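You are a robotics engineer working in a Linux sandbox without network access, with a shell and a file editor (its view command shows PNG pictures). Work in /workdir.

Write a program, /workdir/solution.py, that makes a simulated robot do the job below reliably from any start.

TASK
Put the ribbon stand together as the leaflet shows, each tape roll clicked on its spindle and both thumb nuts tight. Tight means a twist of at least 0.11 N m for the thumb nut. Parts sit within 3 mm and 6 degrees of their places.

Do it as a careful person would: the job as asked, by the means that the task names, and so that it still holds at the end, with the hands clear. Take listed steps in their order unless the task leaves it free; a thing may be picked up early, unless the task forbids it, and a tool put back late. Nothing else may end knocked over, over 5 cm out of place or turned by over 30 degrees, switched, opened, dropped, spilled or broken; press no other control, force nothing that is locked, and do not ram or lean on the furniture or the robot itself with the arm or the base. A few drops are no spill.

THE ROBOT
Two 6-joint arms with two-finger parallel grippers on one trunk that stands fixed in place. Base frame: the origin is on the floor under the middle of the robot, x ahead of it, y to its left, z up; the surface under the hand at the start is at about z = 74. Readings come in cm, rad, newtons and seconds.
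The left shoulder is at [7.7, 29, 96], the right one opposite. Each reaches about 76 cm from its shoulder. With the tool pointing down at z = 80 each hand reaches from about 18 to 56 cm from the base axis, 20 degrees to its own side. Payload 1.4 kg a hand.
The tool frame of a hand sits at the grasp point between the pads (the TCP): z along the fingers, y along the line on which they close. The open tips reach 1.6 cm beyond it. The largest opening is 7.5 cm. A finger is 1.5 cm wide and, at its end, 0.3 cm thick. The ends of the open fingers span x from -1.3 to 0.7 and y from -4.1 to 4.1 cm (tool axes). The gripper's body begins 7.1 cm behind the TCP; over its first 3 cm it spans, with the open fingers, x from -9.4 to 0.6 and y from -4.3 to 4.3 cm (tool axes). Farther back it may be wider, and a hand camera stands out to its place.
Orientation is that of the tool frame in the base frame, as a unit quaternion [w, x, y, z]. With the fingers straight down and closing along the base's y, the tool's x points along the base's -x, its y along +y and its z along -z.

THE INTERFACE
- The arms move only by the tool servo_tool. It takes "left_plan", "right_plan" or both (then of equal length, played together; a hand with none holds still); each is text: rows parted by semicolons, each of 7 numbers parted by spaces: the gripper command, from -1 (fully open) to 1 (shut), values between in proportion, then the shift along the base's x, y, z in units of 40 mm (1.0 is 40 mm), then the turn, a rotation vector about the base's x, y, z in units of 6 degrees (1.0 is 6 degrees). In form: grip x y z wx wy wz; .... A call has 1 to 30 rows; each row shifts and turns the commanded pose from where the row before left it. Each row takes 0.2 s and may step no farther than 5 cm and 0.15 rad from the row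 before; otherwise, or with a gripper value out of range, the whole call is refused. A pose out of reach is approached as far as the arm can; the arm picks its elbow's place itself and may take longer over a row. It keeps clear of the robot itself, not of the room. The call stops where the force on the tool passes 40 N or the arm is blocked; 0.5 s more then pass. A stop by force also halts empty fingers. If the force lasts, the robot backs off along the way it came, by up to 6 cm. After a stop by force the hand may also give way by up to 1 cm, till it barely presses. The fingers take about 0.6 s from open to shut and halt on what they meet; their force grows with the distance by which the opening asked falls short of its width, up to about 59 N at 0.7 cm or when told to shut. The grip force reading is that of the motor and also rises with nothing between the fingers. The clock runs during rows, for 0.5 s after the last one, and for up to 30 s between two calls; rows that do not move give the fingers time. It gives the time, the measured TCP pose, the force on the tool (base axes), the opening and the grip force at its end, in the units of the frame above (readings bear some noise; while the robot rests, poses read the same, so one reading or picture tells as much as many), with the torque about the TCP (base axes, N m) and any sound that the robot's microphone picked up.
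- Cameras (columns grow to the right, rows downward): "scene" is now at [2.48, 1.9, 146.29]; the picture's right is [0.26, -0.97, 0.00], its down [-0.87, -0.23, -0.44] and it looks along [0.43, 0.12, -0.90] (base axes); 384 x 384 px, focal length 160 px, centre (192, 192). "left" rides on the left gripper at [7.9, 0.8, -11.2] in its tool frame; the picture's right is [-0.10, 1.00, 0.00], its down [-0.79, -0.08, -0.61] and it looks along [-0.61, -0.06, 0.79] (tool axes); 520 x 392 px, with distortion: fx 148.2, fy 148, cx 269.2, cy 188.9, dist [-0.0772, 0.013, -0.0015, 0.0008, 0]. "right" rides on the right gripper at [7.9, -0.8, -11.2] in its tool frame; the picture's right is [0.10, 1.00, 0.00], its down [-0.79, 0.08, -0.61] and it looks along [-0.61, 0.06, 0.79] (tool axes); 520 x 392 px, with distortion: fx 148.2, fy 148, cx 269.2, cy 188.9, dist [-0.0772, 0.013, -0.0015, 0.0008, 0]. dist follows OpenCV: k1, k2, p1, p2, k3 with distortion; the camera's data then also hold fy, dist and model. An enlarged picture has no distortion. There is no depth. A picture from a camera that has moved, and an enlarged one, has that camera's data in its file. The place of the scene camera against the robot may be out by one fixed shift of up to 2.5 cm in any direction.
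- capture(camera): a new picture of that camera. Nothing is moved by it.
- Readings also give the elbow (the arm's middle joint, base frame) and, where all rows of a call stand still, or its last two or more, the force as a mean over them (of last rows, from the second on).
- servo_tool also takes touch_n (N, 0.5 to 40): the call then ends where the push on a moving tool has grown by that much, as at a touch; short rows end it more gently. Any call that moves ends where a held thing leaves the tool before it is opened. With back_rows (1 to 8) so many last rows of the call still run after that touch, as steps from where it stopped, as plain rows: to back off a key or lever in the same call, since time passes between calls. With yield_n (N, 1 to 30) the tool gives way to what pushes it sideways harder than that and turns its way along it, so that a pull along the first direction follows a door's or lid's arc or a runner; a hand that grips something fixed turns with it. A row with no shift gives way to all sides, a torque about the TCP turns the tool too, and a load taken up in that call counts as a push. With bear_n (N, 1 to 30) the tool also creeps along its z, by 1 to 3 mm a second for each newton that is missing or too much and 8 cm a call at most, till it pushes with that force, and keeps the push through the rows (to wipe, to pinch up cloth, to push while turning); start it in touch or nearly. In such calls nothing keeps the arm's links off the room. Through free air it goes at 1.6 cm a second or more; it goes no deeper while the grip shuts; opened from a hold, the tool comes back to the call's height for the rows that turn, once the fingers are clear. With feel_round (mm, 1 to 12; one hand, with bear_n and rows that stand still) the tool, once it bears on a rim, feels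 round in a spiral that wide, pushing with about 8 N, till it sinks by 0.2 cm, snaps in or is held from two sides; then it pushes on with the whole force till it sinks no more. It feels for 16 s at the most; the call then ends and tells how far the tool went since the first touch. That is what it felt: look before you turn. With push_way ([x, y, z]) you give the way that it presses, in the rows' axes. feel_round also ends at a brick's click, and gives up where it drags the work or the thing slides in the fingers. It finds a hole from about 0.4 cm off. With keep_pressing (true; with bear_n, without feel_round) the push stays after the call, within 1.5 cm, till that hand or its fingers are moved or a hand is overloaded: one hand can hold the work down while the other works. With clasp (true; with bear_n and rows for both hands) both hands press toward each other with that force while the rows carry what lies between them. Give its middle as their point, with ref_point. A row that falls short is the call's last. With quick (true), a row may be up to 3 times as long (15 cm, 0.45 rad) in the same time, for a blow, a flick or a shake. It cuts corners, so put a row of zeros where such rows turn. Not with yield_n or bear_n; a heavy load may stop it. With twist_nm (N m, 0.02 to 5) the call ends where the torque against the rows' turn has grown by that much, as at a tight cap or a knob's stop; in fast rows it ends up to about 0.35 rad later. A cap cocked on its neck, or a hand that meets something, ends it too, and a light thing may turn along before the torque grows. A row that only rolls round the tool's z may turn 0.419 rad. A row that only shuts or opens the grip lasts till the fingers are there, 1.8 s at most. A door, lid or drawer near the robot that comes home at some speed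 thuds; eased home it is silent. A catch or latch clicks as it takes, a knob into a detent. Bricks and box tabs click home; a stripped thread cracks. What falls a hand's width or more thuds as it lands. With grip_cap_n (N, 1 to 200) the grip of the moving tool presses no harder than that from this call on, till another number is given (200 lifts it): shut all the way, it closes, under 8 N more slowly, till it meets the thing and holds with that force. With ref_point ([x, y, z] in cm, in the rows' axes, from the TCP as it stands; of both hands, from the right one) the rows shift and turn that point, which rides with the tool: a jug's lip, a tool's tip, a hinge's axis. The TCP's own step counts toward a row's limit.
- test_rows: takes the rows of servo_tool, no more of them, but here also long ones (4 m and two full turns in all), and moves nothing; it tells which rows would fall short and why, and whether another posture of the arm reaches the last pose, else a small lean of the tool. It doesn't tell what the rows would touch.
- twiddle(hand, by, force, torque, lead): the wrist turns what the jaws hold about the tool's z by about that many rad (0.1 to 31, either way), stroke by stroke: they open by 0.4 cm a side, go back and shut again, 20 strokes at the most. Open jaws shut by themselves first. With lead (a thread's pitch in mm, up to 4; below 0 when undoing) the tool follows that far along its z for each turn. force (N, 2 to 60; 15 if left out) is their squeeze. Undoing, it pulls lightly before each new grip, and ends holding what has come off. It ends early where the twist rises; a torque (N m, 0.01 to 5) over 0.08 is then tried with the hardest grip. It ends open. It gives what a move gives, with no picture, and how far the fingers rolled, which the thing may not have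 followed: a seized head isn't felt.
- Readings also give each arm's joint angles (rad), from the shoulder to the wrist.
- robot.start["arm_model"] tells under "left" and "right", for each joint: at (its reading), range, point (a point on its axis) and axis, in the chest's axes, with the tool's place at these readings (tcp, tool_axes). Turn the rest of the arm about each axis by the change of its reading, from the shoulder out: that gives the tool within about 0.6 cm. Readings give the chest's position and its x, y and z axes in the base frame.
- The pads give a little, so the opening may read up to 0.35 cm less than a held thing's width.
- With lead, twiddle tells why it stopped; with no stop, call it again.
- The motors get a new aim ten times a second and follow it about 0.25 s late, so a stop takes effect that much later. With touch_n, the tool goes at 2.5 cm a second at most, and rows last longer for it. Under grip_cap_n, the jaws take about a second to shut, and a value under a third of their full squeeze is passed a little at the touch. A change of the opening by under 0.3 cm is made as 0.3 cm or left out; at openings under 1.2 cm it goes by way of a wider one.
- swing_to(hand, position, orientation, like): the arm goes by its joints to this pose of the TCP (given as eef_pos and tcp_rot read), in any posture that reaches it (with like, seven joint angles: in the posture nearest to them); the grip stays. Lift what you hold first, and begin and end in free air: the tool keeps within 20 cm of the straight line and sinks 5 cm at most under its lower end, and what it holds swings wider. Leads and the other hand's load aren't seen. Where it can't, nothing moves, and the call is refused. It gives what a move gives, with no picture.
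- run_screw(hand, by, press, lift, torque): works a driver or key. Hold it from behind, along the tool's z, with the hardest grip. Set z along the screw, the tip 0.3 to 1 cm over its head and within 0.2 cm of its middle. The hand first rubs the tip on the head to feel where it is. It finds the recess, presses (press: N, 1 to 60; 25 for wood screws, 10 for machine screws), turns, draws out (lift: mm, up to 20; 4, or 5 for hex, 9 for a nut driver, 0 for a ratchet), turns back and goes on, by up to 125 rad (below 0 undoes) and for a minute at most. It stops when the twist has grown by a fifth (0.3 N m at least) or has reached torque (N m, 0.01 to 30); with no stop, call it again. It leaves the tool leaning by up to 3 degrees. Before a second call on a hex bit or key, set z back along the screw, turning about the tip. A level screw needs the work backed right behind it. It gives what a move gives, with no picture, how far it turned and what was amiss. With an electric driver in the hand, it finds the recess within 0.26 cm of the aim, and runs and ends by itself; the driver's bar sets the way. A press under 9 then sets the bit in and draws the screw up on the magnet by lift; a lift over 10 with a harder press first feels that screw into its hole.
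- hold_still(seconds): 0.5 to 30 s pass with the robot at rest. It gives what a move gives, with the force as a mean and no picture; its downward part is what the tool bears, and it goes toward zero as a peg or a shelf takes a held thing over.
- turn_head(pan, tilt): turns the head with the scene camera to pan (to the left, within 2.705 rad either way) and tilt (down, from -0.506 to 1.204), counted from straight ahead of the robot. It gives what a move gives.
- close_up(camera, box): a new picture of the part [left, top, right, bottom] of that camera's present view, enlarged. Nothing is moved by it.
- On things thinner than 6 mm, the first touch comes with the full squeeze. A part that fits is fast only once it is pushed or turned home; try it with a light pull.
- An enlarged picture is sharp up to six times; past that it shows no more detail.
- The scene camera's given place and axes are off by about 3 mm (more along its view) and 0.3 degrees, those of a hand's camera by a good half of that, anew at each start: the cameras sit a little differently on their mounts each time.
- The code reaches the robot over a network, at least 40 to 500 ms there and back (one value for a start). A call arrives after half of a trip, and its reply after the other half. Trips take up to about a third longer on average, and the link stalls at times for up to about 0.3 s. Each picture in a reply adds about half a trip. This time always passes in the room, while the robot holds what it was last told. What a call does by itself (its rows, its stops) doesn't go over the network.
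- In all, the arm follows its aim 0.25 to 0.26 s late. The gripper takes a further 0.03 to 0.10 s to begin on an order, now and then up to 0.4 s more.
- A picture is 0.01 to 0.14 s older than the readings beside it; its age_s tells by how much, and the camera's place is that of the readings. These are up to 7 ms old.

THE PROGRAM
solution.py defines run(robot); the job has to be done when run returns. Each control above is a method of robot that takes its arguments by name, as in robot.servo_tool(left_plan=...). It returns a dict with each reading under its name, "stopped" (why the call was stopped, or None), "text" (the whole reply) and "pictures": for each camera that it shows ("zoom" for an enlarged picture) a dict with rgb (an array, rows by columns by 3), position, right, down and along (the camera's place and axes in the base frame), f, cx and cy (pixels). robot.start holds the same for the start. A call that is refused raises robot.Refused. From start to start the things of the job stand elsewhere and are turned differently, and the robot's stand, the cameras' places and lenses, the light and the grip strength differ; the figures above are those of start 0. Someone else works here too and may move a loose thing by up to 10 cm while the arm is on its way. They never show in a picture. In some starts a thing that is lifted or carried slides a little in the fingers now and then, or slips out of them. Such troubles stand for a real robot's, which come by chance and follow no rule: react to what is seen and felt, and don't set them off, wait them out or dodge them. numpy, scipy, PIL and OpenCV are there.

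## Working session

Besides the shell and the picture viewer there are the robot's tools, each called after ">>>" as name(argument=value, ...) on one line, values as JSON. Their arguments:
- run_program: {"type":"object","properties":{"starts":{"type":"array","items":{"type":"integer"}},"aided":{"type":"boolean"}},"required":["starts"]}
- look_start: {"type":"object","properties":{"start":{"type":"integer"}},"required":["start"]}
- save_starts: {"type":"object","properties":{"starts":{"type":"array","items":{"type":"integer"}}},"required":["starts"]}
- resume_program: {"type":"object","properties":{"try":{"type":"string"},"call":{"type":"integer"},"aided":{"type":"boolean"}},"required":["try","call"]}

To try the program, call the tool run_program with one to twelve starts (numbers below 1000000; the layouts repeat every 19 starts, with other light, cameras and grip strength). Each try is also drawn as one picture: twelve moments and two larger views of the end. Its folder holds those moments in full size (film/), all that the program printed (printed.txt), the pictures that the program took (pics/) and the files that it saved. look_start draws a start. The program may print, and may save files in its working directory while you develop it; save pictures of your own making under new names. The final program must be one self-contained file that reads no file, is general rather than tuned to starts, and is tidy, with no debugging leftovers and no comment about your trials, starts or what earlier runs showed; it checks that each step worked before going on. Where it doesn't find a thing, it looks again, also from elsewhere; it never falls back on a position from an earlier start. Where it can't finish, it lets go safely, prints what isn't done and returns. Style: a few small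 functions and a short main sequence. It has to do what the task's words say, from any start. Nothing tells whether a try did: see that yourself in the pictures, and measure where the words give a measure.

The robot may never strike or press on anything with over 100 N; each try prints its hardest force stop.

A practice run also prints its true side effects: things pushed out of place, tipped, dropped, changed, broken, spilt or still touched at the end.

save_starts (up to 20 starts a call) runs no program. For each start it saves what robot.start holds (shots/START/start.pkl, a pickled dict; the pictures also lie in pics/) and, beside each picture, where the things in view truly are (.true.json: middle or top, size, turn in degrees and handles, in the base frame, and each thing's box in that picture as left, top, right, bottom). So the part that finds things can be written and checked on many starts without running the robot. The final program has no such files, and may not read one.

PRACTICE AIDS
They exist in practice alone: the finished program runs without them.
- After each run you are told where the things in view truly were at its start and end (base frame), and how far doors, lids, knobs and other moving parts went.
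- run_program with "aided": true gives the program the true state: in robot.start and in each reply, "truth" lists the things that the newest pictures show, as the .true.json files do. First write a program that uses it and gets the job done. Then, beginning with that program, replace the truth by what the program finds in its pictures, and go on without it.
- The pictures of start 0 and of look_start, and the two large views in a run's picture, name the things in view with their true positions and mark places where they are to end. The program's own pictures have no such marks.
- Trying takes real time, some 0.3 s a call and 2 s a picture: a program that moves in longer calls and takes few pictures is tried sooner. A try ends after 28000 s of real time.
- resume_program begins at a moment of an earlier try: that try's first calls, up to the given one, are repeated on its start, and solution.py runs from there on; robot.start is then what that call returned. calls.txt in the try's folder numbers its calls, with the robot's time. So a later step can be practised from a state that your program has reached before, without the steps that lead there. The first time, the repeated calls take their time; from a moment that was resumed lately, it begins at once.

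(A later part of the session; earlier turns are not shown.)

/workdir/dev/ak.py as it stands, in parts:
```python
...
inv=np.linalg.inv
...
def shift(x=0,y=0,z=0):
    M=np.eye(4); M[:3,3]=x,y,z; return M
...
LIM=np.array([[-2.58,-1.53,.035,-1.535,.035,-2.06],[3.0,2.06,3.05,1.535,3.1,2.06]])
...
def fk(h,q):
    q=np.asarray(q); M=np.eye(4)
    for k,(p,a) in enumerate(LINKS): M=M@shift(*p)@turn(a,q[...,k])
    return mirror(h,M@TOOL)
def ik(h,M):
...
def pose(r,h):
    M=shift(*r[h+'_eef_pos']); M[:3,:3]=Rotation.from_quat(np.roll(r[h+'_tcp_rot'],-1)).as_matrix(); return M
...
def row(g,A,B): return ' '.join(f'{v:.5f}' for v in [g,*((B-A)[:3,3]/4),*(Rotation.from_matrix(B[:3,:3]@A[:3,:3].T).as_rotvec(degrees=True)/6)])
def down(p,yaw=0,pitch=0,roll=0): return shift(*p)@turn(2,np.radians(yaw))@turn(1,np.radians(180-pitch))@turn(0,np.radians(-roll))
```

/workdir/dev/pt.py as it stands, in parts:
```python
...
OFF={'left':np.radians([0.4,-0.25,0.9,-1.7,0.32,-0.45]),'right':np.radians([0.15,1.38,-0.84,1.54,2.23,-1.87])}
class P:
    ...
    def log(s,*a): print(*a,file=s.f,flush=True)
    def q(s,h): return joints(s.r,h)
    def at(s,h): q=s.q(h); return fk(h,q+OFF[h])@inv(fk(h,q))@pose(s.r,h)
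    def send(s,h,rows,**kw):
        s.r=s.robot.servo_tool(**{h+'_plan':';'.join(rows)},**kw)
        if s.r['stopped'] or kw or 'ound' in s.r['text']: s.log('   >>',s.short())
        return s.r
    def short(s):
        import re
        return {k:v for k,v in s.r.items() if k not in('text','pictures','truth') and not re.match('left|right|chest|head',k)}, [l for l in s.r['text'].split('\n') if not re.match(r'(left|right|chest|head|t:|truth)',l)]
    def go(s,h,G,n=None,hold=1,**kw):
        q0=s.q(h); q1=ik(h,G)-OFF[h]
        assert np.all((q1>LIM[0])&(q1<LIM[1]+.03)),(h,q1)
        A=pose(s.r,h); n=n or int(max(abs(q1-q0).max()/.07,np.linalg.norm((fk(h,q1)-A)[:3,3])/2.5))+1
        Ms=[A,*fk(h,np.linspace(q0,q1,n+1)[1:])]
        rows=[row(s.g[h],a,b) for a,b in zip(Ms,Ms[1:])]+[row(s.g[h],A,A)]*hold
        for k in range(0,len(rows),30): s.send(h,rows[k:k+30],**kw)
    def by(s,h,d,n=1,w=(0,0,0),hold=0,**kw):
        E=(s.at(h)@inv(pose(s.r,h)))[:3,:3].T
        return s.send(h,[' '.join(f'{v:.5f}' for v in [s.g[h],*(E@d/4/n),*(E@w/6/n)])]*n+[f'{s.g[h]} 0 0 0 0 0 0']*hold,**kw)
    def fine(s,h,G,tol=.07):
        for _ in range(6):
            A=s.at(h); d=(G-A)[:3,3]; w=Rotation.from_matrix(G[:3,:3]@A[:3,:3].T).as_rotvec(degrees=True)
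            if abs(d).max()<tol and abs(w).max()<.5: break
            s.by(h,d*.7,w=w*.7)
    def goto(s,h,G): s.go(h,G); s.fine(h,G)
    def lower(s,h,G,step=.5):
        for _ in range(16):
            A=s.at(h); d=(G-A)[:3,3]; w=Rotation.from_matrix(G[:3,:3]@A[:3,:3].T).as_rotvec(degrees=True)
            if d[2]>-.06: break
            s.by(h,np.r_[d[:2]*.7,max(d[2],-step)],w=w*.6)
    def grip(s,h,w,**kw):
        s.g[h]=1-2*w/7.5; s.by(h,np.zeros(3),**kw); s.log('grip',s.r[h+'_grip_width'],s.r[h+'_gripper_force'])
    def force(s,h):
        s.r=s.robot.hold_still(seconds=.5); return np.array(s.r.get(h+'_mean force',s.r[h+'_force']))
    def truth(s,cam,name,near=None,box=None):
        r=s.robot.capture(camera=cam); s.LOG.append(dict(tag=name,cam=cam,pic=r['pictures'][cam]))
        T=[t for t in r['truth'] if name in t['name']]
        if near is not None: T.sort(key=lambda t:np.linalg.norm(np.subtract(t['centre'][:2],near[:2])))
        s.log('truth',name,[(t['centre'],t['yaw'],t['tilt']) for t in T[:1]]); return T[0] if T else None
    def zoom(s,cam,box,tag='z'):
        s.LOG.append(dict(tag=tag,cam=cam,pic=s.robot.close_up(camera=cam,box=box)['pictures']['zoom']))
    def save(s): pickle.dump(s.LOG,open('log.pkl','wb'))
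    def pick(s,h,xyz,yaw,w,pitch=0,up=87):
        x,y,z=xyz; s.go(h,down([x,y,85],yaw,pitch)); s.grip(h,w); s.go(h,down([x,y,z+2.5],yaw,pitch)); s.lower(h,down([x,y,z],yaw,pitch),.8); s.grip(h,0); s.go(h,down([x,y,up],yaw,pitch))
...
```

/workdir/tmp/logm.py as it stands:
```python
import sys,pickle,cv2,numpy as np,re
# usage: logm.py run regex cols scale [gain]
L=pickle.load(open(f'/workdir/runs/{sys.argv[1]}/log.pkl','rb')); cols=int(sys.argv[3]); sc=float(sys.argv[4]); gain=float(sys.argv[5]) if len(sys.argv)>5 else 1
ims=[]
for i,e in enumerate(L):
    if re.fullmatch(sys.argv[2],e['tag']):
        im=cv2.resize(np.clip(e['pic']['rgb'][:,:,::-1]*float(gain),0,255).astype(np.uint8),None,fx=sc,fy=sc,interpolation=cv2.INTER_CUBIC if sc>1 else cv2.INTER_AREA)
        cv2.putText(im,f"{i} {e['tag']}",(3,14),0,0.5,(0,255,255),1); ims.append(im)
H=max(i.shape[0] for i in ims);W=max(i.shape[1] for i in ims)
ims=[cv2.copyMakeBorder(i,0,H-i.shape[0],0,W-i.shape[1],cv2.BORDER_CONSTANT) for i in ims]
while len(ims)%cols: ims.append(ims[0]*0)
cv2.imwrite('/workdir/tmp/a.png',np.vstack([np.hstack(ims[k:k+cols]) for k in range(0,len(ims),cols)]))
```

```bash
cd /workdir; grep -E ' 41[45]\.' runs/021*/calls.txt; cat > solution.py <<'E'
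import sys,time; sys.path.insert(0,'/workdir/dev')
from pt import *
def run(robot):
    p=P(robot)
    try: test(p)
    finally: p.save()
def test(p):
    xy=np.array([34.5,8]); h='left'; p.g[h]=1; z=82.5
    def roll(g,a,n,**kw):
        w=pose(p.r,h)[:3,2]*np.degrees(a)/6/n
        return [f'{g} 0 0 0 {w[0]:.4f} {w[1]:.4f} {w[2]:.4f}']*n
    def show(tag):
        r=p.robot.close_up(camera=h,box=[209,138,329,228]); t=[t for t in r['truth'] if 'nut' in t['name']]
        A=p.at(h); p.log(tag,[x['yaw'] for x in t],'hand %.1f'%np.degrees(np.arctan2(-A[1,0],-A[0,0])),p.r['left_ft_torque'][2],p.r['left_grip_width'],(p.r['stopped'] or '')[:60],[(k,v) for k,v in p.r.items() if 'ound' in k])
    op=1-2*4.2/7.5
    def regrip():
        p.g[h]=op; p.send(h,roll(op,0,1)); show('open'); p.send(h,roll(op,-(1-p.q(h)[5]),7)); p.fine(h,down([*xy,z+1.1],np.degrees(np.arctan2(-p.at(h)[1,0],-p.at(h)[0,0]))),.15)
        p.g[h]=1; p.send(h,roll(1,0,1)); show('shut')
    regrip(); p.send(h,roll(1,.8,4)); show('fast')
    for k in range(16):
        p.send(h,roll(1,.05,1)); show('fwd')
        if p.r['left_ft_torque'][2]<-.45: break
    regrip()
    for k in range(12): p.send(h,roll(1,-.03,1)); show('back')
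    p.r=p.robot.servo_tool(left_plan=';'.join(roll(1,1.2,24)),twist_nm=.3); show('twist')
    p.r=p.robot.hold_still(seconds=.5); show('still')
    regrip()
    for k in range(8): p.send(h,roll(1,-.03,1)); show('back')
E
```

```text
337 414.7 s servo_tool
338 414.9 s capture
```

>>> resume_program(try="runs/021_start6", call=338, aided=true)

```text
start 6: the program ran to its end; ended at 480 s after 98 calls; force stops 0; side effects: rs nut is still touched; picture: runs/022_start6/film.png
truly, at the start (base frame, cm): ribbon stand base middle [40.5, 1.0, 78.3], turned -90.0 degrees; stand cheek middle [47.3, -17.5, 77.7], turned -91.0 degrees; stand cheek middle [47.3, -21.7, 77.7], turned -91.0 degrees; stand cheek middle [47.2, -25.9, 77.7], turned -91.0 degrees; tear bar middle [38.7, -22.6, 76.5], turned -91.0 degrees; tape spindle middle [33.9, -18.5, 77.0], turned -91.0 degrees; tape spindle middle [33.8, -26.0, 77.0], turned -91.0 degrees; pink ribbon spool middle [44.6, 23.5, 75.1], turned 146.0 degrees; gold ribbon spool middle [55.8, 7.8, 75.1], turned 173.0 degrees; purple ribbon spool middle [34.7, 31.4, 75.1], turned 113.0 degrees; teal ribbon spool middle [60.9, 29.7, 75.1], turned -2.0 degrees; spacer ring middle [27.9, -18.4, 77.0], turned -91.0 degrees; spacer ring middle [27.8, -25.9, 77.0], turned -91.0 degrees; red tape roll middle [22.4, 26.8, 74.9], turned -89.0 degrees; green tape roll middle [23.8, 2.8, 74.9], turned -83.0 degrees; thumb nut middle [36.5, 19.2, 74.9], turned 82.0 degrees
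truly, at the end (base frame, cm): ribbon stand base middle [34.0, 9.9, 78.3], turned -90.0 degrees; stand cheek middle [47.3, -17.5, 77.7], turned -91.0 degrees; stand cheek middle [47.3, -21.7, 77.7], turned -91.0 degrees; stand cheek middle [47.2, -25.9, 77.7], turned -91.0 degrees; tear bar middle [38.7, -22.6, 76.5], turned -91.0 degrees; tape spindle middle [33.9, -18.5, 77.0], turned -91.0 degrees; tape spindle middle [33.8, -26.0, 77.0], turned -91.0 degrees; pink ribbon spool middle [34.4, 8.1, 77.3], turned 116.0 degrees; gold ribbon spool middle [55.8, 7.8, 75.1], turned 173.0 degrees; purple ribbon spool middle [34.4, 8.0, 80.3], turned 83.0 degrees; teal ribbon spool middle [60.9, 29.7, 75.1], turned -2.0 degrees; spacer ring middle [27.8, -25.9, 77.0], turned -91.0 degrees; red tape roll middle [22.4, 26.8, 74.9], turned -89.0 degrees; green tape roll middle [23.8, 2.8, 74.9], turned -83.0 degrees; thumb nut middle [34.5, 8.1, 82.5], turned -158.0 degrees; thumb nut middle [55.7, 21.6, 74.9], turned -170.0 degrees
```

```bash
cd /workdir; cat runs/022*/out.txt | cut -c1-130 | sed 's/  \[\]//' | paste - - -
```

```text
open [-91.0, -170.0] hand -139.3 0.03 4.22	shut [-91.0, -170.0] hand 11.9 0.02 2.81	fast [-136.0, -170.0] hand -33.1 0.05 2.81
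fwd [-139.0, -170.0] hand -36.0 0.04 2.81	fwd [-141.0, -170.0] hand -38.8 0.08 2.81	fwd [-144.0, -170.0] hand -41.6 0.09 2.81
fwd [-147.0, -170.0] hand -44.3 0.08 2.81	fwd [-150.0, -170.0] hand -47.0 0.09 2.81	fwd [-153.0, -170.0] hand -49.6 0.14 2.81
fwd [-155.0, -170.0] hand -52.3 0.15 2.81	fwd [-158.0, -170.0] hand -55.4 0.16 2.81	fwd [-161.0, -170.0] hand -57.7 0.25 2.81
fwd [-163.0, -170.0] hand -60.4 0.21 2.81	fwd [-166.0, -170.0] hand -63.3 0.28 2.81	fwd [-169.0, -170.0] hand -66.5 0.24 2.81
fwd [-169.0, -170.0] hand -67.3 0.56 2.81	fwd [-170.0, -170.0] hand -68.6 0.74 2.81	fwd [-170.0, -170.0] hand -71.5 0.76 2.85
fwd [-170.0, -170.0] hand -74.8 0.65 2.89	open [-169.0, -170.0] hand -78.4 0.06 4.18	shut [-169.0, -170.0] hand 14.0 -0.12 2.89
back [-169.0, -170.0] hand 14.3 -0.19 2.89	back [-167.0, -170.0] hand 15.7 -0.22 2.89	back [-166.0, -170.0] hand 17.7 -0.2 2.89
back [-164.0, -170.0] hand 19.3 -0.21 2.89	back [-162.0, -170.0] hand 21.2 -0.24 2.89	back [-161.0, -170.0] hand 22.8 -0.2 2.89
back [-159.0, -170.0] hand 24.7 -0.17 2.89	back [-158.0, -170.0] hand 26.2 -0.11 2.89	back [-155.0, -170.0] hand 28.5 -0.22 2.89
back [-154.0, -170.0] hand 30.1 -0.12 2.89	back [-152.0, -170.0] hand 31.9 -0.11 2.89	back [-150.0, -170.0] hand 34.1 -0.14 2.89
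twist [-169.0, -170.0] hand 13.7 -0.12 2.89 stopped in row 10 (left hand): the torque grew by the amount []	still [-169.0, -170.0] hand 13.7 -0.04 2.89	open [-169.0, -170.0] hand 13.6 -0.03 4.18
shut [-169.0, -170.0] hand 24.3 0.02 2.81	back [-169.0, -170.0] hand 24.8 -0.18 2.81	back [-168.0, -170.0] hand 26.1 -0.21 2.81
back [-166.0, -170.0] hand 27.5 -0.18 2.81	back [-164.0, -170.0] hand 29.4 -0.22 2.81	back [-163.0, -170.0] hand 30.8 -0.19 2.81
back [-161.0, -170.0] hand 33.0 -0.22 2.81	back [-159.0, -170.0] hand 34.3 -0.23 2.81	back [-158.0, -170.0] hand 36.3 -0.18 2.81
```

```bash
cd /workdir
python3 - <<'E'
import sys; sys.path.insert(0,'/workdir/dev')
from ak import *
def ok(h,M):
    q=ik(h,M); return np.nanmin(np.r_[q-LIM[0],LIM[1]-q]) if np.isfinite(q).all() else -1
for p in ([34,-26,77.2],[34,-18,77.2],[42,-12,77.2],[26,-20,77.2],[28,0,77],[36,8,80]):
    print(p)
    for pitch in (45,-35,-45):
        print('  ',pitch,[y for y in range(-180,180,15) if ok('right',down(p,y,pitch))>.08])
E
cat > solution.py <<'E'
import sys,time; sys.path.insert(0,'/workdir/dev')
from pt import *
def run(robot):
    p=P(robot)
    try: test(p)
    finally: p.save()
def test(p):
    h='right'; xy=np.array([33.8,-26])
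    p.pick(h,(23.8,2.8,75.9),60,7.5,up=83); p.goto(h,down([*xy,81.5],0))
    t=p.truth(h,'green',xy); d=np.array(t['centre'])-p.at(h)[:3,3]; p.zoom(h,[169,108,369,258],'roll')
    p.lower(h,down(np.r_[xy,79.3]-d,0),.5); t=p.truth(h,'green',xy); d=np.array(t['centre'])-p.at(h)[:3,3]; p.lower(h,down(np.r_[xy,78.9]-d,0),.3)
    for k in range(14):
        p.by(h,np.array([0,0,-.7]),n=1); p.log(p.at(h)[:3,3],p.r['right_force'],p.short()[1]); p.truth(h,'green',xy)
        if 'click' in p.r['text']: break
    p.truth(h,'spindle',xy); p.zoom(h,[169,108,369,258],'roll')
    p.fine(h,shift(0,0,.1)@p.at(h)); p.by(h,np.array([0,0,4]),n=4); p.by(h,np.array([0,0,4]),n=4); p.truth(h,'spindle',xy); p.truth(h,'green',xy)
E
```

```text
[34, -26, 77.2]
   45 [-75, -60, -45, -30, -15, 0, 15, 30, 45, 60, 75, 90]
   -35 [-120, -105, -90, -75, -60, -45, -30, -15, 0, 15, 30, 45, 60, 75, 90, 105, 120, 135]
   -45 [-120, -105, -90, -75, -60, -45, -30, 45, 60, 75, 90, 105, 120, 135]
[34, -18, 77.2]
   45 [-60, -45, -30, -15, 0, 15, 30, 45, 60, 75, 90, 105]
   -35 [-105, -90, -75, -60, -45, -30, -15, 0, 15, 30, 45, 60, 75, 90, 105, 120, 135, 150]
   -45 [-105, -90, -75, -60, -45, -30, 75, 90, 105, 120, 135, 150]
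[42, -12, 77.2]
   45 [-60, -45, -30, -15, 0, 15, 30, 45, 60, 75, 90, 105, 120]
   -35 [-90, -75, -60, -45, 90, 105, 120, 135, 150]
   -45 [-90, -75, -60, 105, 120, 135, 150]
[26, -20, 77.2]
   45 [-45, -30, -15, 75, 90, 105]
   -35 [-105, -90, -75, -60, -45, -30, -15, 0, 15, 30, 45, 60, 75, 90, 105, 120, 135, 150, 165]
   -45 [-105, -90, -75, -60, -45, -30, -15, 0, 15, 30, 45, 60, 75, 90, 105, 120, 135, 150, 165]
[28, 0, 77]
   45 [-30, -15, 0, 15, 30, 45, 60, 75, 90, 105, 120, 135]
   -35 [-180, -75, -60, -45, -30, -15, 0, 105, 120, 135, 150, 165]
   -45 [-180, -75, -60, -45, -30, -15, 120, 135, 150, 165]
[36, 8, 80]
   45 [-30, -15, 0, 15, 30, 45, 60, 75, 90, 105, 120, 135]
   -35 [-60, -45, 150, 165]
   -45 [-60, -45, 150, 165]
```

>>> run_program(starts=[6], aided=true)

```text
start 6: the program crashed; ended at 4 s after 4 calls; force stops 0; side effects: none; picture: runs/023_start6/film.png
truly, at the start (base frame, cm): ribbon stand base middle [40.5, 1.0, 78.3], turned -90.0 degrees; stand cheek middle [47.3, -17.5, 77.7], turned -91.0 degrees; stand cheek middle [47.3, -21.7, 77.7], turned -91.0 degrees; stand cheek middle [47.2, -25.9, 77.7], turned -91.0 degrees; tear bar middle [38.7, -22.6, 76.5], turned -91.0 degrees; tape spindle middle [33.9, -18.5, 77.0], turned -91.0 degrees; tape spindle middle [33.8, -26.0, 77.0], turned -91.0 degrees; pink ribbon spool middle [44.6, 23.5, 75.1], turned 146.0 degrees; gold ribbon spool middle [55.8, 7.8, 75.1], turned 173.0 degrees; purple ribbon spool middle [34.7, 31.4, 75.1], turned 113.0 degrees; teal ribbon spool middle [60.9, 29.7, 75.1], turned -2.0 degrees; spacer ring middle [27.9, -18.4, 77.0], turned -91.0 degrees; spacer ring middle [27.8, -25.9, 77.0], turned -91.0 degrees; red tape roll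 middle [22.4, 26.8, 74.9], turned -89.0 degrees; green tape roll middle [23.8, 2.8, 74.9], turned -83.0 degrees; thumb nut middle [36.5, 19.2, 74.9], turned 82.0 degrees
truly, at the end (base frame, cm): ribbon stand base middle [40.5, 1.0, 78.3], turned -90.0 degrees; stand cheek middle [47.3, -17.5, 77.7], turned -91.0 degrees; stand cheek middle [47.3, -21.7, 77.7], turned -91.0 degrees; stand cheek middle [47.2, -25.9, 77.7], turned -91.0 degrees; tear bar middle [38.7, -22.6, 76.5], turned -91.0 degrees; tape spindle middle [33.9, -18.5, 77.0], turned -91.0 degrees; tape spindle middle [33.8, -26.0, 77.0], turned -91.0 degrees; pink ribbon spool middle [44.6, 23.5, 75.1], turned 146.0 degrees; gold ribbon spool middle [55.8, 7.8, 75.1], turned 173.0 degrees; purple ribbon spool middle [34.7, 31.4, 75.1], turned 113.0 degrees; spacer ring middle [27.9, -18.4, 77.0], turned -91.0 degrees; spacer ring middle [27.8, -25.9, 77.0], turned -91.0 degrees; red tape roll middle [22.4, 26.8, 74.9], turned -89.0 degrees; green tape roll middle [23.8, 2.8, 74.9], turned -83.0 degrees; thumb nut middle [36.5, 19.2, 74.9], turned 82.0 degrees; thumb nut middle [55.7, 21.6, 74.9], turned -170.0 degrees
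Traceback (most recent call last):
  File "solution.py", line 5, in run
    try: test(p)
         ~~~~^^^
  File "solution.py", line 9, in test
    p.pick(h,(23.8,2.8,75.9),60,7.5,up=83); p.goto(h,down([*xy,81.5],0))
    ~~~~~~^^^^^^^^^^^^^^^^^^^^^^^^^^^^^^^^
  File "/workdir/dev/pt.py", line 53, in pick
    x,y,z=xyz; s.go(h,down([x,y,85],yaw,pitch)); s.grip(h,w); s.go(h,down([x,y,z+2.5],yaw,pitch)); s.lower(h,down([x,y,z],yaw,pitch),.8); s.grip(h,0); s.go(h,down([x,y,up],yaw,pitch))
                                                                                                   ~~~~~~~^^^^^^^^^^^^^^^^^^^^^^^^^^^^^^
  File "/workdir/dev/pt.py", line 39, in lower
    s.by(h,np.r_[d[:2]*.7,max(d[2],-step)],w=w*.6)
    ~~~~^^^^^^^^^^^^^^^^^^^^^^^^^^^^^^^^^^^^^^^^^^
  File "/workdir/dev/pt.py", line 28, in by
    return s.send(h,[' '.join(f'{v:.5f}' for v in [s.g[h],*(E@d/4/n),*(E@w/6/n)])]*n+[f'{s.g[h]} 0 0 0 0 0 0']*hold,**kw)
           ~~~~~~^^^^^^^^^^^^^^^^^^^^^^^^^^^^^^^^^^^^^^^^^^^^^^^^^^^^^^^^^^^^^^^^^^^^^^^^^^^^^^^^^^^^^^^^^^^^^^^^^^^^^^^^
  File "/workdir/dev/pt.py", line 13, in send
    s.r=s.robot.servo_tool(**{h+'_plan':';'.join(rows)},**kw)
        ~~~~~~~~~~~~~~~~~~^^^^^^^^^^^^^^^^^^^^^^^^^^^^^^^^^^^
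Refused: row 1 steps farther than a row can; nothing moved
```

```bash
cd /workdir; cat runs/023*/out.txt | cut -c1-200; tail -1 runs/023*/calls.txt
```

```text
grip 7.49 0.1
3 4.1 s servo_tool
```

```bash
cd /workdir; sed -i "s/    h='right'; xy=np.array(\[33.8,-26\])/    p.go('left',down([22,50,100])); h='right'; xy=np.array([33.8,-26])/" solution.py
```

```text
(no output)
```

>>> run_program(starts=[6], aided=true)

```text
start 6: the program ran to its end; ended at 57 s after 67 calls; force stops 1, the hardest at 44 N; side effects: rs tape green is still touched; picture: runs/024_start6/film.png
truly, at the start (base frame, cm): ribbon stand base middle [40.5, 1.0, 78.3], turned -90.0 degrees; stand cheek middle [47.3, -17.5, 77.7], turned -91.0 degrees; stand cheek middle [47.3, -21.7, 77.7], turned -91.0 degrees; stand cheek middle [47.2, -25.9, 77.7], turned -91.0 degrees; tear bar middle [38.7, -22.6, 76.5], turned -91.0 degrees; tape spindle middle [33.9, -18.5, 77.0], turned -91.0 degrees; tape spindle middle [33.8, -26.0, 77.0], turned -91.0 degrees; pink ribbon spool middle [44.6, 23.5, 75.1], turned 146.0 degrees; gold ribbon spool middle [55.8, 7.8, 75.1], turned 173.0 degrees; purple ribbon spool middle [34.7, 31.4, 75.1], turned 113.0 degrees; teal ribbon spool middle [60.9, 29.7, 75.1], turned -2.0 degrees; spacer ring middle [27.9, -18.4, 77.0], turned -91.0 degrees; spacer ring middle [27.8, -25.9, 77.0], turned -91.0 degrees; red tape roll middle [22.4, 26.8, 74.9], turned -89.0 degrees; green tape roll middle [23.8, 2.8, 74.9], turned -83.0 degrees; thumb nut middle [36.5, 19.2, 74.9], turned 82.0 degrees
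truly, at the end (base frame, cm): ribbon stand base middle [40.5, 1.0, 78.3], turned -90.0 degrees; stand cheek middle [47.2, -17.5, 77.7], turned -91.0 degrees; stand cheek middle [47.2, -21.7, 77.7], turned -91.0 degrees; stand cheek middle [47.1, -25.8, 77.7], turned -91.0 degrees; tear bar middle [38.7, -22.6, 76.5], turned -91.0 degrees; tape spindle middle [33.9, -18.5, 77.0], turned -91.0 degrees; tape spindle middle [33.2, -26.1, 82.3], turned -92.0 degrees; pink ribbon spool middle [44.6, 23.5, 75.1], turned 146.0 degrees; gold ribbon spool middle [55.8, 7.8, 75.1], turned 173.0 degrees; purple ribbon spool middle [34.7, 31.4, 75.1], turned 113.0 degrees; teal ribbon spool middle [60.9, 29.7, 75.1], turned -2.0 degrees; spacer ring middle [28.0, -18.5, 77.0], turned -91.0 degrees; spacer ring middle [27.9, -25.8, 77.0], turned -91.0 degrees; red tape roll middle [22.4, 26.8, 74.9], turned -89.0 degrees; green tape roll middle [33.2, -26.1, 82.3], turned -140.0 degrees; thumb nut middle [36.5, 19.2, 74.9], turned 82.0 degrees
```

```bash
cd /workdir; cat runs/024*/out.txt | cut -c1-200; tail -1 runs/024*/calls.txt
```

```text
grip 7.49 0.0
grip 5.59 50.8
truth green [([33.9, -25.5, 80.7], -142.0, 1)]
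truth green [([33.7, -25.9, 79.2], -141.0, 1)]
[ 33.43 -26.58  78.8 ] [-2.7, 1.1, 0.6] []
truth green [([33.7, -26.0, 78.1], -141.0, 2)]
[ 33.47 -26.64  78.09] [0.3, 0.4, 0.7] []
truth green [([33.7, -26.0, 77.5], -141.0, 2)]
[ 33.46 -26.62  77.71] [-0.9, 0.3, 4.9] []
truth green [([33.7, -26.0, 77.1], -141.0, 2)]
[ 33.43 -26.58  77.66] [-1.1, -0.6, 8.9] []
truth green [([33.7, -26.0, 77.1], -141.0, 1)]
[ 33.43 -26.6   77.58] [-2.9, 0.0, 13.8] []
truth green [([33.7, -26.0, 77.1], -141.0, 1)]
[ 33.48 -26.62  77.45] [-1.5, 0.1, 17.7] ['heard: snap']
truth green [([33.7, -26.0, 77.0], -141.0, 1)]
[ 33.52 -26.53  77.4 ] [-1.9, -0.9, 26.6] []
truth green [([33.8, -26.0, 77.0], -141.0, 1)]
[ 33.56 -26.55  77.32] [-2.4, -0.4, 30.0] []
truth green [([33.8, -26.0, 77.0], -141.0, 1)]
[ 33.51 -26.57  77.14] [-1.6, -0.4, 34.5] []
truth green [([33.9, -26.0, 77.0], -141.0, 1)]
[ 33.44 -26.58  76.96] [-3.6, 0.2, 33.9] []
truth green [([33.9, -26.0, 77.0], -141.0, 1)]
   >> ({'stopped': 'stopped in row 1 (right hand): the force on the tool passed its limit at 44 N (the readings are from after the stop); the commanded pose is now the measured one', 't': 44.5, 'stops
[ 33.51 -26.55  77.56] [0.7, -0.1, 3.2] ['stops so far: 1, the hardest at 44 N', 'stopped in row 1 (right hand): the force on the tool passed its limit at 44 N (the readings are from after the stop); 
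truth green [([33.8, -26.0, 77.0], -141.0, 2)]
[ 33.56 -26.58  77.47] [-2.3, 0.2, 10.0] ['stops so far: 1, the hardest at 44 N']
truth green [([33.8, -26.0, 77.0], -141.0, 2)]
[ 33.53 -26.51  77.44] [-2.2, 0.3, 16.2] ['stops so far: 1, the hardest at 44 N']
truth green [([33.8, -26.0, 77.0], -141.0, 1)]
[ 33.56 -26.53  77.39] [-2.4, 0.5, 21.4] ['stops so far: 1, the hardest at 44 N']
truth green [([33.8, -26.0, 77.0], -141.0, 1)]
truth spindle [([33.8, -26.0, 77.0], -92.0, 1)]
truth spindle [([33.2, -26.1, 82.3], -92.0, 1)]
truth green [([33.2, -26.1, 82.3], -140.0, 1)]
67 56.8 s capture
```

```bash
cd /workdir; sed -n '36,48p' runs/024*/calls.txt | paste -s; cat > solution.py <<'E'
import sys,time; sys.path.insert(0,'/workdir/dev')
from pt import *
def run(robot):
    p=P(robot)
    try: test(p)
    finally: p.save()
def test(p):
    h='right'; xy=np.array([33.8,-26]); p.g[h]=1
    p.by(h,np.array([0,0,3.3]),n=3); p.log(p.force(h)); p.grip(h,7.5); p.by(h,np.array([0,0,5]),n=2)
    G=down([33.8,-26.3,77.7],90,45); p.go(h,down([33.8,-26.3,82],45,20)); p.go(h,shift(0,0,3)@G); p.lower(h,G,1); p.grip(h,0); p.truth(h,'green',xy)
    p.go(h,shift(0,0,7)@G); t=p.truth(h,'green',xy); d=inv(p.at(h))@[*t['centre'],1]; p.log(d); p.zoom(h,[169,108,369,258],'held')
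    p.go(h,down([28,-8,86],120,0)); G=down([24,0,76.95],150,-45)@shift(*-d[:3]); p.go(h,shift(0,0,3)@G); p.truth(h,'green',xy); p.lower(h,G,.8); p.truth(h,'green',xy)
    p.zoom(h,[169,108,369,258],'set'); p.grip(h,7.5); p.truth(h,'green',xy); p.by(h,np.array([0,0,6]),n=3); p.truth(h,'green',xy); p.zoom(h,[169,108,369,258],'free')
    p.r=p.robot.hold_still(seconds=5); p.truth(h,'green',xy)
E
```

```text
36 37.9 s servo_tool	37 38.1 s capture	38 39.0 s servo_tool	39 39.2 s capture	40 40.1 s servo_tool	41 40.2 s capture	42 41.2 s servo_tool	43 41.3 s capture	44 42.2 s servo_tool	45 42.4 s capture	46 43.3 s servo_tool	47 43.5 s capture	48 44.5 s servo_tool
```

>>> resume_program(try="runs/024_start6", call=39, aided=true)

```text
start 6: the program crashed; ended at 70 s after 25 calls; force stops 0; side effects: rs spindle is still touched; picture: runs/025_start6/film.png
truly, at the start (base frame, cm): ribbon stand base middle [40.5, 1.0, 78.3], turned -90.0 degrees; stand cheek middle [47.3, -17.5, 77.7], turned -91.0 degrees; stand cheek middle [47.3, -21.7, 77.7], turned -91.0 degrees; stand cheek middle [47.2, -25.9, 77.7], turned -91.0 degrees; tear bar middle [38.7, -22.6, 76.5], turned -91.0 degrees; tape spindle middle [33.9, -18.5, 77.0], turned -91.0 degrees; tape spindle middle [33.8, -26.0, 77.0], turned -91.0 degrees; pink ribbon spool middle [44.6, 23.5, 75.1], turned 146.0 degrees; gold ribbon spool middle [55.8, 7.8, 75.1], turned 173.0 degrees; purple ribbon spool middle [34.7, 31.4, 75.1], turned 113.0 degrees; teal ribbon spool middle [60.9, 29.7, 75.1], turned -2.0 degrees; spacer ring middle [27.9, -18.4, 77.0], turned -91.0 degrees; spacer ring middle [27.8, -25.9, 77.0], turned -91.0 degrees; red tape roll middle [22.4, 26.8, 74.9],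 turned -89.0 degrees; green tape roll middle [23.8, 2.8, 74.9], turned -83.0 degrees; thumb nut middle [36.5, 19.2, 74.9], turned 82.0 degrees
truly, at the end (base frame, cm): ribbon stand base middle [40.5, 1.0, 78.3], turned -90.0 degrees; stand cheek middle [47.3, -17.5, 77.7], turned -91.0 degrees; stand cheek middle [47.2, -21.7, 77.7], turned -91.0 degrees; stand cheek middle [47.2, -25.9, 77.7], turned -91.0 degrees; tear bar middle [37.3, -21.8, 76.1], turned -85.0 degrees; tape spindle middle [33.8, -18.5, 77.0], turned -91.0 degrees; tape spindle middle [28.4, -5.2, 84.4], turned 86.0 degrees; pink ribbon spool middle [44.6, 23.5, 75.1], turned 146.0 degrees; gold ribbon spool middle [55.8, 7.8, 75.1], turned 173.0 degrees; purple ribbon spool middle [34.7, 31.4, 75.1], turned 113.0 degrees; teal ribbon spool middle [60.9, 29.7, 75.1], turned -2.0 degrees; spacer ring middle [27.9, -18.4, 77.0], turned -91.0 degrees; spacer ring middle [27.9, -25.8, 77.0], turned -91.0 degrees; red tape roll middle [22.4, 26.8, 74.9], turned -89.0 degrees; green tape roll middle [28.4, -5.2, 84.4], turned -159.0 degrees; thumb nut middle [36.5, 19.2, 74.9], turned 82.0 degrees
Traceback (most recent call last):
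  File "solution.py", line 5, in run
    try: test(p)
         ~~~~^^^
  File "solution.py", line 12, in test
    p.go(h,down([28,-8,86],120,0)); G=down([24,0,76.95],150,-45)@shift(*-d[:3]); p.go(h,shift(0,0,3)@G); p.truth(h,'green',xy); p.lower(h,G,.8); p.truth(h,'green',xy)
                                                                                                                                ~~~~~~~^^^^^^^^
  File "/workdir/dev/pt.py", line 39, in lower
    s.by(h,np.r_[d[:2]*.7,max(d[2],-step)],w=w*.6)
    ~~~~^^^^^^^^^^^^^^^^^^^^^^^^^^^^^^^^^^^^^^^^^^
  File "/workdir/dev/pt.py", line 28, in by
    return s.send(h,[' '.join(f'{v:.5f}' for v in [s.g[h],*(E@d/4/n),*(E@w/6/n)])]*n+[f'{s.g[h]} 0 0 0 0 0 0']*hold,**kw)
           ~~~~~~^^^^^^^^^^^^^^^^^^^^^^^^^^^^^^^^^^^^^^^^^^^^^^^^^^^^^^^^^^^^^^^^^^^^^^^^^^^^^^^^^^^^^^^^^^^^^^^^^^^^^^^^
  File "/workdir/dev/pt.py", line 13, in send
    s.r=s.robot.servo_tool(**{h+'_plan':';'.join(rows)},**kw)
        ~~~~~~~~~~~~~~~~~~^^^^^^^^^^^^^^^^^^^^^^^^^^^^^^^^^^^
Refused: row 1 steps farther than a row can; nothing moved
```

```bash
cd /workdir; cat runs/025*/out.txt | cut -c1-200; python3 tmp/logm.py 025_start6 'held|set|free' 3 .8
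```

```text
[ 0.84  0.37 -1.29]
grip 7.49 0.1
grip 0.11 50.5
truth green [([33.8, -29.6, 78.3], -127.0, 38)]
truth green [([32.9, -30.0, 84.2], -127.0, 41)]
[ 1.44 -0.59 -2.68  1.  ]
truth green [([28.4, -5.2, 84.4], -159.0, 106)]
```

View /workdir/tmp/a.png

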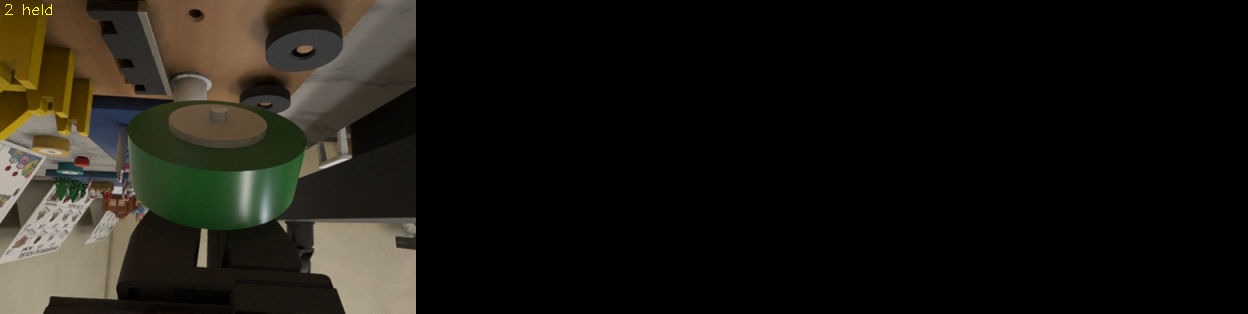

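View /workdir/runs/025_start6/film.png

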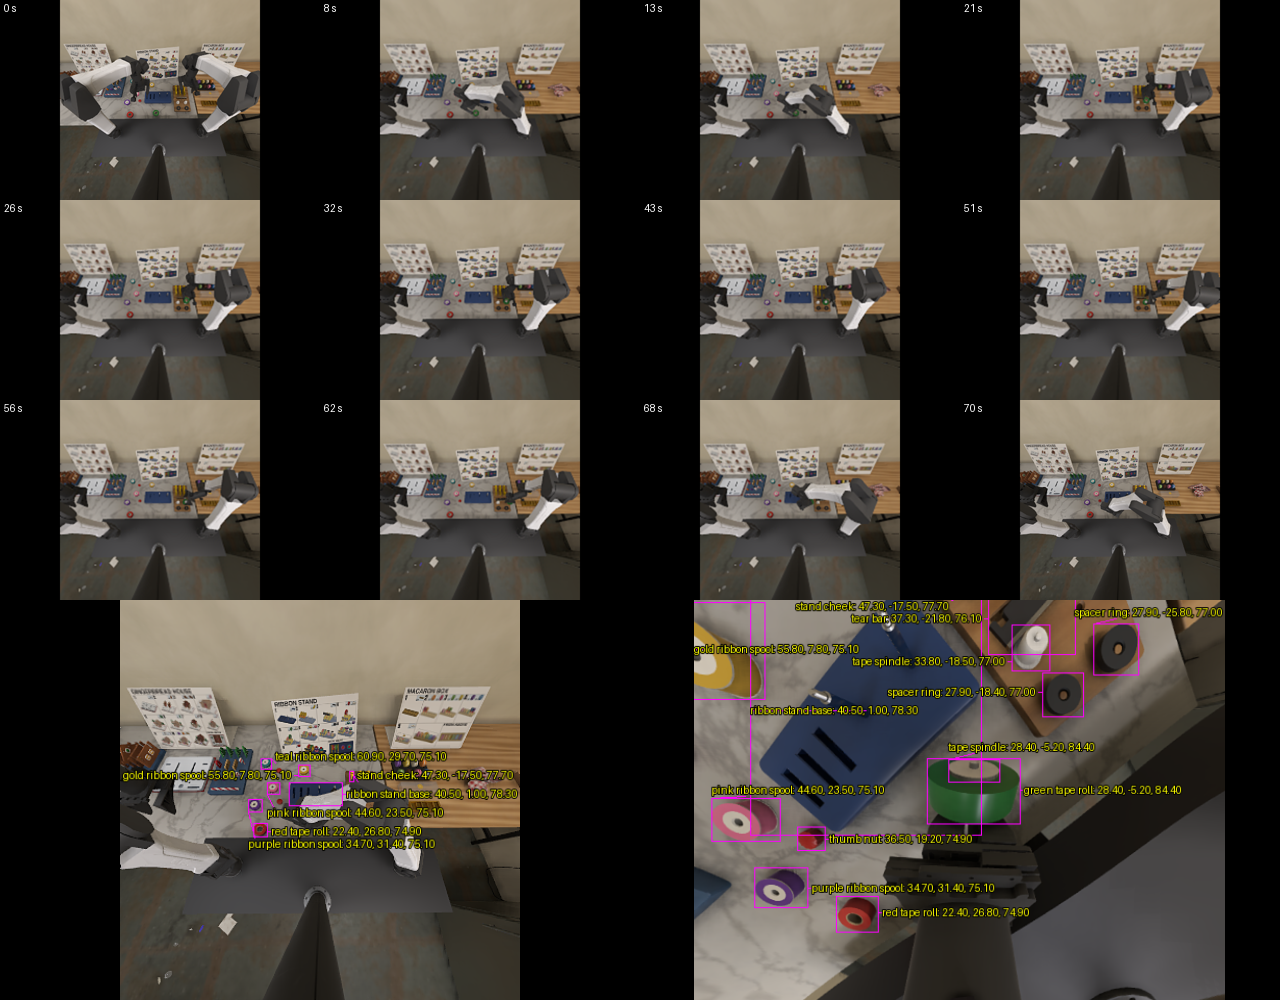

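```bash
cd /workdir; cat > solution.py <<'E'
import sys,time; sys.path.insert(0,'/workdir/dev')
from pt import *
def run(robot):
    p=P(robot)
    try: test(p)
    finally: p.save()
def test(p):
    p.go('left',down([22,50,100])); h='right'; xy=np.array([23.8,2.8])
    G=down([23.8,2.6,75.65],85,45); p.go(h,shift(0,0,10)@G); p.go(h,shift(0,0,3)@G); p.log(p.at(h)[:3,3]); p.lower(h,G,1); p.log(p.at(h)[:3,3]); p.zoom(h,[169,108,369,258],'held');p.grip(h,0); p.truth(h,'green',xy)
    p.go(h,shift(0,0,10)@G); t=p.truth(h,'green',xy); d=inv(p.at(h))@[*t['centre'],1]; p.log(d); p.zoom(h,[169,108,369,258],'held')
    for yaw,xy in((150,[26,0]),(-45,[26,0]),(-60,[27,-3])):
        G=down([*xy,76.95],yaw,-45)@shift(*-d[:3]); A=pose(p.r,h); Ms=[A,*fk(h,np.linspace(p.q(h),ik(h,shift(0,0,5)@G)-OFF[h],28)[1:])]
        p.log(yaw,p.robot.test_rows(right_plan=';'.join(row(1,a,b) for a,b in zip(Ms,Ms[1:])))['text'][:300])
    p.go(h,shift(0,0,6)@G); p.log(p.at(h),G); p.truth(h,'green',xy); p.go(h,shift(0,0,2)@G); p.lower(h,G,.8); p.truth(h,'green',xy)
    p.zoom(h,[169,108,369,258],'set'); p.grip(h,7.5); p.truth(h,'green',xy); p.by(h,np.array([0,0,6]),n=3); p.truth(h,'green',xy); p.zoom(h,[169,108,369,258],'free')
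    p.r=p.robot.hold_still(seconds=5); p.truth(h,'green',xy)
E
```

```text
(no output)
```

>>> run_program(starts=[6], aided=true)

```text
start 6: the program ran to its end; ended at 51 s after 44 calls; force stops 2, the hardest at 44 N; side effects: none; picture: runs/026_start6/film.png
truly, at the start (base frame, cm): ribbon stand base middle [40.5, 1.0, 78.3], turned -90.0 degrees; stand cheek middle [47.3, -17.5, 77.7], turned -91.0 degrees; stand cheek middle [47.3, -21.7, 77.7], turned -91.0 degrees; stand cheek middle [47.2, -25.9, 77.7], turned -91.0 degrees; tear bar middle [38.7, -22.6, 76.5], turned -91.0 degrees; tape spindle middle [33.9, -18.5, 77.0], turned -91.0 degrees; tape spindle middle [33.8, -26.0, 77.0], turned -91.0 degrees; pink ribbon spool middle [44.6, 23.5, 75.1], turned 146.0 degrees; gold ribbon spool middle [55.8, 7.8, 75.1], turned 173.0 degrees; purple ribbon spool middle [34.7, 31.4, 75.1], turned 113.0 degrees; teal ribbon spool middle [60.9, 29.7, 75.1], turned -2.0 degrees; spacer ring middle [27.9, -18.4, 77.0], turned -91.0 degrees; spacer ring middle [27.8, -25.9, 77.0], turned -91.0 degrees; red tape roll middle [22.4, 26.8, 74.9], turned -89.0 degrees; green tape roll middle [23.8, 2.8, 74.9], turned -83.0 degrees; thumb nut middle [36.5, 19.2, 74.9], turned 82.0 degrees
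truly, at the end (base frame, cm): ribbon stand base middle [40.5, 1.0, 78.3], turned -90.0 degrees; stand cheek middle [47.3, -17.5, 77.7], turned -91.0 degrees; stand cheek middle [47.3, -21.7, 77.7], turned -91.0 degrees; stand cheek middle [47.2, -25.9, 77.7], turned -91.0 degrees; tear bar middle [38.7, -22.6, 76.5], turned -91.0 degrees; tape spindle middle [33.9, -18.5, 77.0], turned -91.0 degrees; tape spindle middle [33.8, -26.0, 77.0], turned -91.0 degrees; pink ribbon spool middle [44.6, 23.5, 75.1], turned 146.0 degrees; gold ribbon spool middle [55.8, 7.8, 75.1], turned 173.0 degrees; purple ribbon spool middle [34.7, 31.4, 75.1], turned 113.0 degrees; teal ribbon spool middle [60.9, 29.7, 75.1], turned -2.0 degrees; spacer ring middle [27.9, -18.4, 77.0], turned -91.0 degrees; spacer ring middle [27.8, -25.9, 77.0], turned -91.0 degrees; red tape roll middle [22.4, 26.8, 74.9], turned -89.0 degrees; green tape roll middle [26.3, 0.5, 74.9], turned 126.0 degrees; thumb nut middle [36.5, 19.2, 74.9], turned 82.0 degrees
```

```bash
cd /workdir; cat runs/026*/out.txt | cut -c1-330; python3 tmp/logm.py 026_start6 'held|set|free' 4 .7
```

```text
[23.86  2.72 78.95]
[23.7   2.48 75.62]
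grip 5.55 50.9
truth green [([24.1, 2.8, 75.0], -81.0, 0)]
truth green [([24.0, 2.7, 84.3], -82.0, 1)]
[ 0.44 -0.31  0.77  1.  ]
150 right hand would fall short: row 13, 14, 15, 16, 17, 18, 19, 20, 21, 22, 23, 24, 25, 26, 27 (row 13: the arm would meet the robot's body; short by 0.3 cm and 0.07 rad; no clear posture reaches the last pose from here)
-45 every row is in reach
-60 every row is in reach
[[-0.37  0.86 -0.35 27.79]
 [ 0.62  0.51  0.59 -3.48]
 [ 0.69  0.   -0.73 83.44]
 [ 0.    0.    0.    1.  ]] [[-0.35  0.87 -0.35 27.7 ]
 [ 0.61  0.5   0.61 -3.59]
 [ 0.71  0.   -0.71 77.18]
 [ 0.    0.    0.    1.  ]]
truth green [([27.9, -2.6, 83.3], -159.0, 88)]
   >> ({'stopped': 'stopped in row 1 (right hand): the force on the tool passed its limit at 41 N (the readings are from after the stop); the commanded pose is now the measured one', 't': 34.0, 'stops so far': '1, the hardest at 41 N', 'stopped in row 1 (right hand)': 'the force on the tool passed its limit at 41 N (the readings
   >> ({'stopped': 'stopped in row 1 (right hand): the force on the tool passed its limit at 44 N (the readings are from after the stop); the commanded pose is now the measured one', 't': 40.3, 'stops so far': '2, the hardest at 44 N', 'stopped in row 1 (right hand)': 'the force on the tool passed its limit at 44 N (the readings
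truth green [([27.6, -2.9, 79.1], -145.0, 91)]
grip 7.41 0.1
truth green [([26.3, 0.5, 75.0], 126.0, 0)]
truth green [([26.3, 0.5, 74.9], 126.0, 0)]
truth green [([26.3, 0.5, 74.9], 126.0, 0)]
```

View /workdir/tmp/a.png

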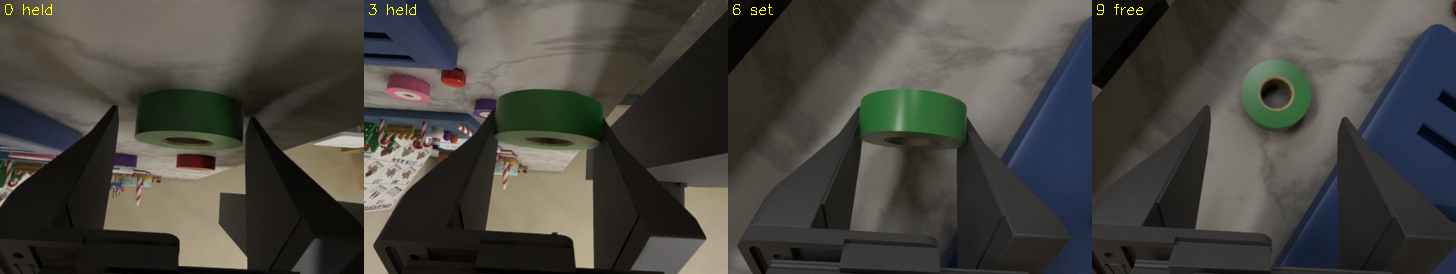

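```bash
cd /workdir; grep -n close_up runs/026*/calls.txt | head -2; cat > solution.py <<'E'
import sys,time; sys.path.insert(0,'/workdir/dev')
from pt import *
def run(robot):
    p=P(robot)
    try: test(p)
    finally: p.save()
def test(p):
    h='right'; p.g[h]=1; xy=np.array([23.5,1.5]); d=np.array([.44,-.31,.77])
    G=down([*xy,76.98],-55,-38)@shift(*-d[:3])
    p.go(h,shift(0,0,6)@G); p.truth(h,'green',xy); p.go(h,shift(0,0,2)@G); p.lower(h,G,.8); p.truth(h,'green',xy); p.log(p.r['right_force'])
    p.zoom(h,[169,108,369,258],'set'); p.grip(h,6.3); p.truth(h,'green',xy); p.grip(h,7.5); p.truth(h,'green',xy); p.by(h,np.array([0,0,6]),n=3); p.truth(h,'green',xy); p.zoom(h,[169,108,369,258],'free')
    p.r=p.robot.hold_still(seconds=5); p.truth(h,'green',xy)
E
```

```text
8:8 14.9 s close_up
13:13 19.4 s close_up
```

>>> resume_program(try="runs/026_start6", call=13, aided=true)

```text
start 6: the program ran to its end; ended at 52 s after 30 calls; force stops 0; side effects: none; picture: runs/027_start6/film.png
truly, at the start (base frame, cm): ribbon stand base middle [40.5, 1.0, 78.3], turned -90.0 degrees; stand cheek middle [47.3, -17.5, 77.7], turned -91.0 degrees; stand cheek middle [47.3, -21.7, 77.7], turned -91.0 degrees; stand cheek middle [47.2, -25.9, 77.7], turned -91.0 degrees; tear bar middle [38.7, -22.6, 76.5], turned -91.0 degrees; tape spindle middle [33.9, -18.5, 77.0], turned -91.0 degrees; tape spindle middle [33.8, -26.0, 77.0], turned -91.0 degrees; pink ribbon spool middle [44.6, 23.5, 75.1], turned 146.0 degrees; gold ribbon spool middle [55.8, 7.8, 75.1], turned 173.0 degrees; purple ribbon spool middle [34.7, 31.4, 75.1], turned 113.0 degrees; teal ribbon spool middle [60.9, 29.7, 75.1], turned -2.0 degrees; spacer ring middle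 [27.9, -18.4, 77.0], turned -91.0 degrees; spacer ring middle [27.8, -25.9, 77.0], turned -91.0 degrees; red tape roll middle [22.4, 26.8, 74.9], turned -89.0 degrees; green tape roll middle [23.8, 2.8, 74.9], turned -83.0 degrees; thumb nut middle [36.5, 19.2, 74.9], turned 82.0 degrees
truly, at the end (base frame, cm): ribbon stand base middle [40.5, 1.0, 78.3], turned -90.0 degrees; stand cheek middle [47.3, -17.5, 77.7], turned -91.0 degrees; stand cheek middle [47.3, -21.7, 77.7], turned -91.0 degrees; stand cheek middle [47.2, -25.9, 77.7], turned -91.0 degrees; tear bar middle [38.7, -22.6, 76.5], turned -91.0 degrees; tape spindle middle [33.9, -18.5, 77.0], turned -91.0 degrees; tape spindle middle [33.8, -26.0, 77.0], turned -91.0 degrees; pink ribbon spool middle [44.6, 23.5, 75.1], turned 146.0 degrees; gold ribbon spool middle [55.8, 7.8, 75.1], turned 173.0 degrees; purple ribbon spool middle [34.7, 31.4, 75.1], turned 113.0 degrees; teal ribbon spool middle [60.9, 29.7, 75.1], turned -2.0 degrees; spacer ring middle [27.9, -18.4, 77.0], turned -91.0 degrees; spacer ring middle [27.8, -25.9, 77.0], turned -91.0 degrees; red tape roll middle [22.4, 26.8, 74.9], turned -89.0 degrees; green tape roll middle [24.7, 1.3, 76.9], turned -145.0 degrees; thumb nut middle [36.5, 19.2, 74.9], turned 82.0 degrees
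```

```bash
cd /workdir; cat runs/027*/out.txt | cut -c1-230
```

```text
truth green [([24.2, 1.6, 83.3], -178.0, 81)]
truth green [([24.4, 1.6, 77.4], -175.0, 82)]
[-7.6, -5.8, 17.1]
grip 6.27 0.0
truth green [([24.7, 1.3, 76.9], -145.0, 90)]
grip 7.37 0.0
truth green [([24.7, 1.3, 76.9], -145.0, 90)]
truth green [([24.7, 1.3, 76.9], -145.0, 90)]
truth green [([24.7, 1.3, 76.9], -145.0, 90)]
```

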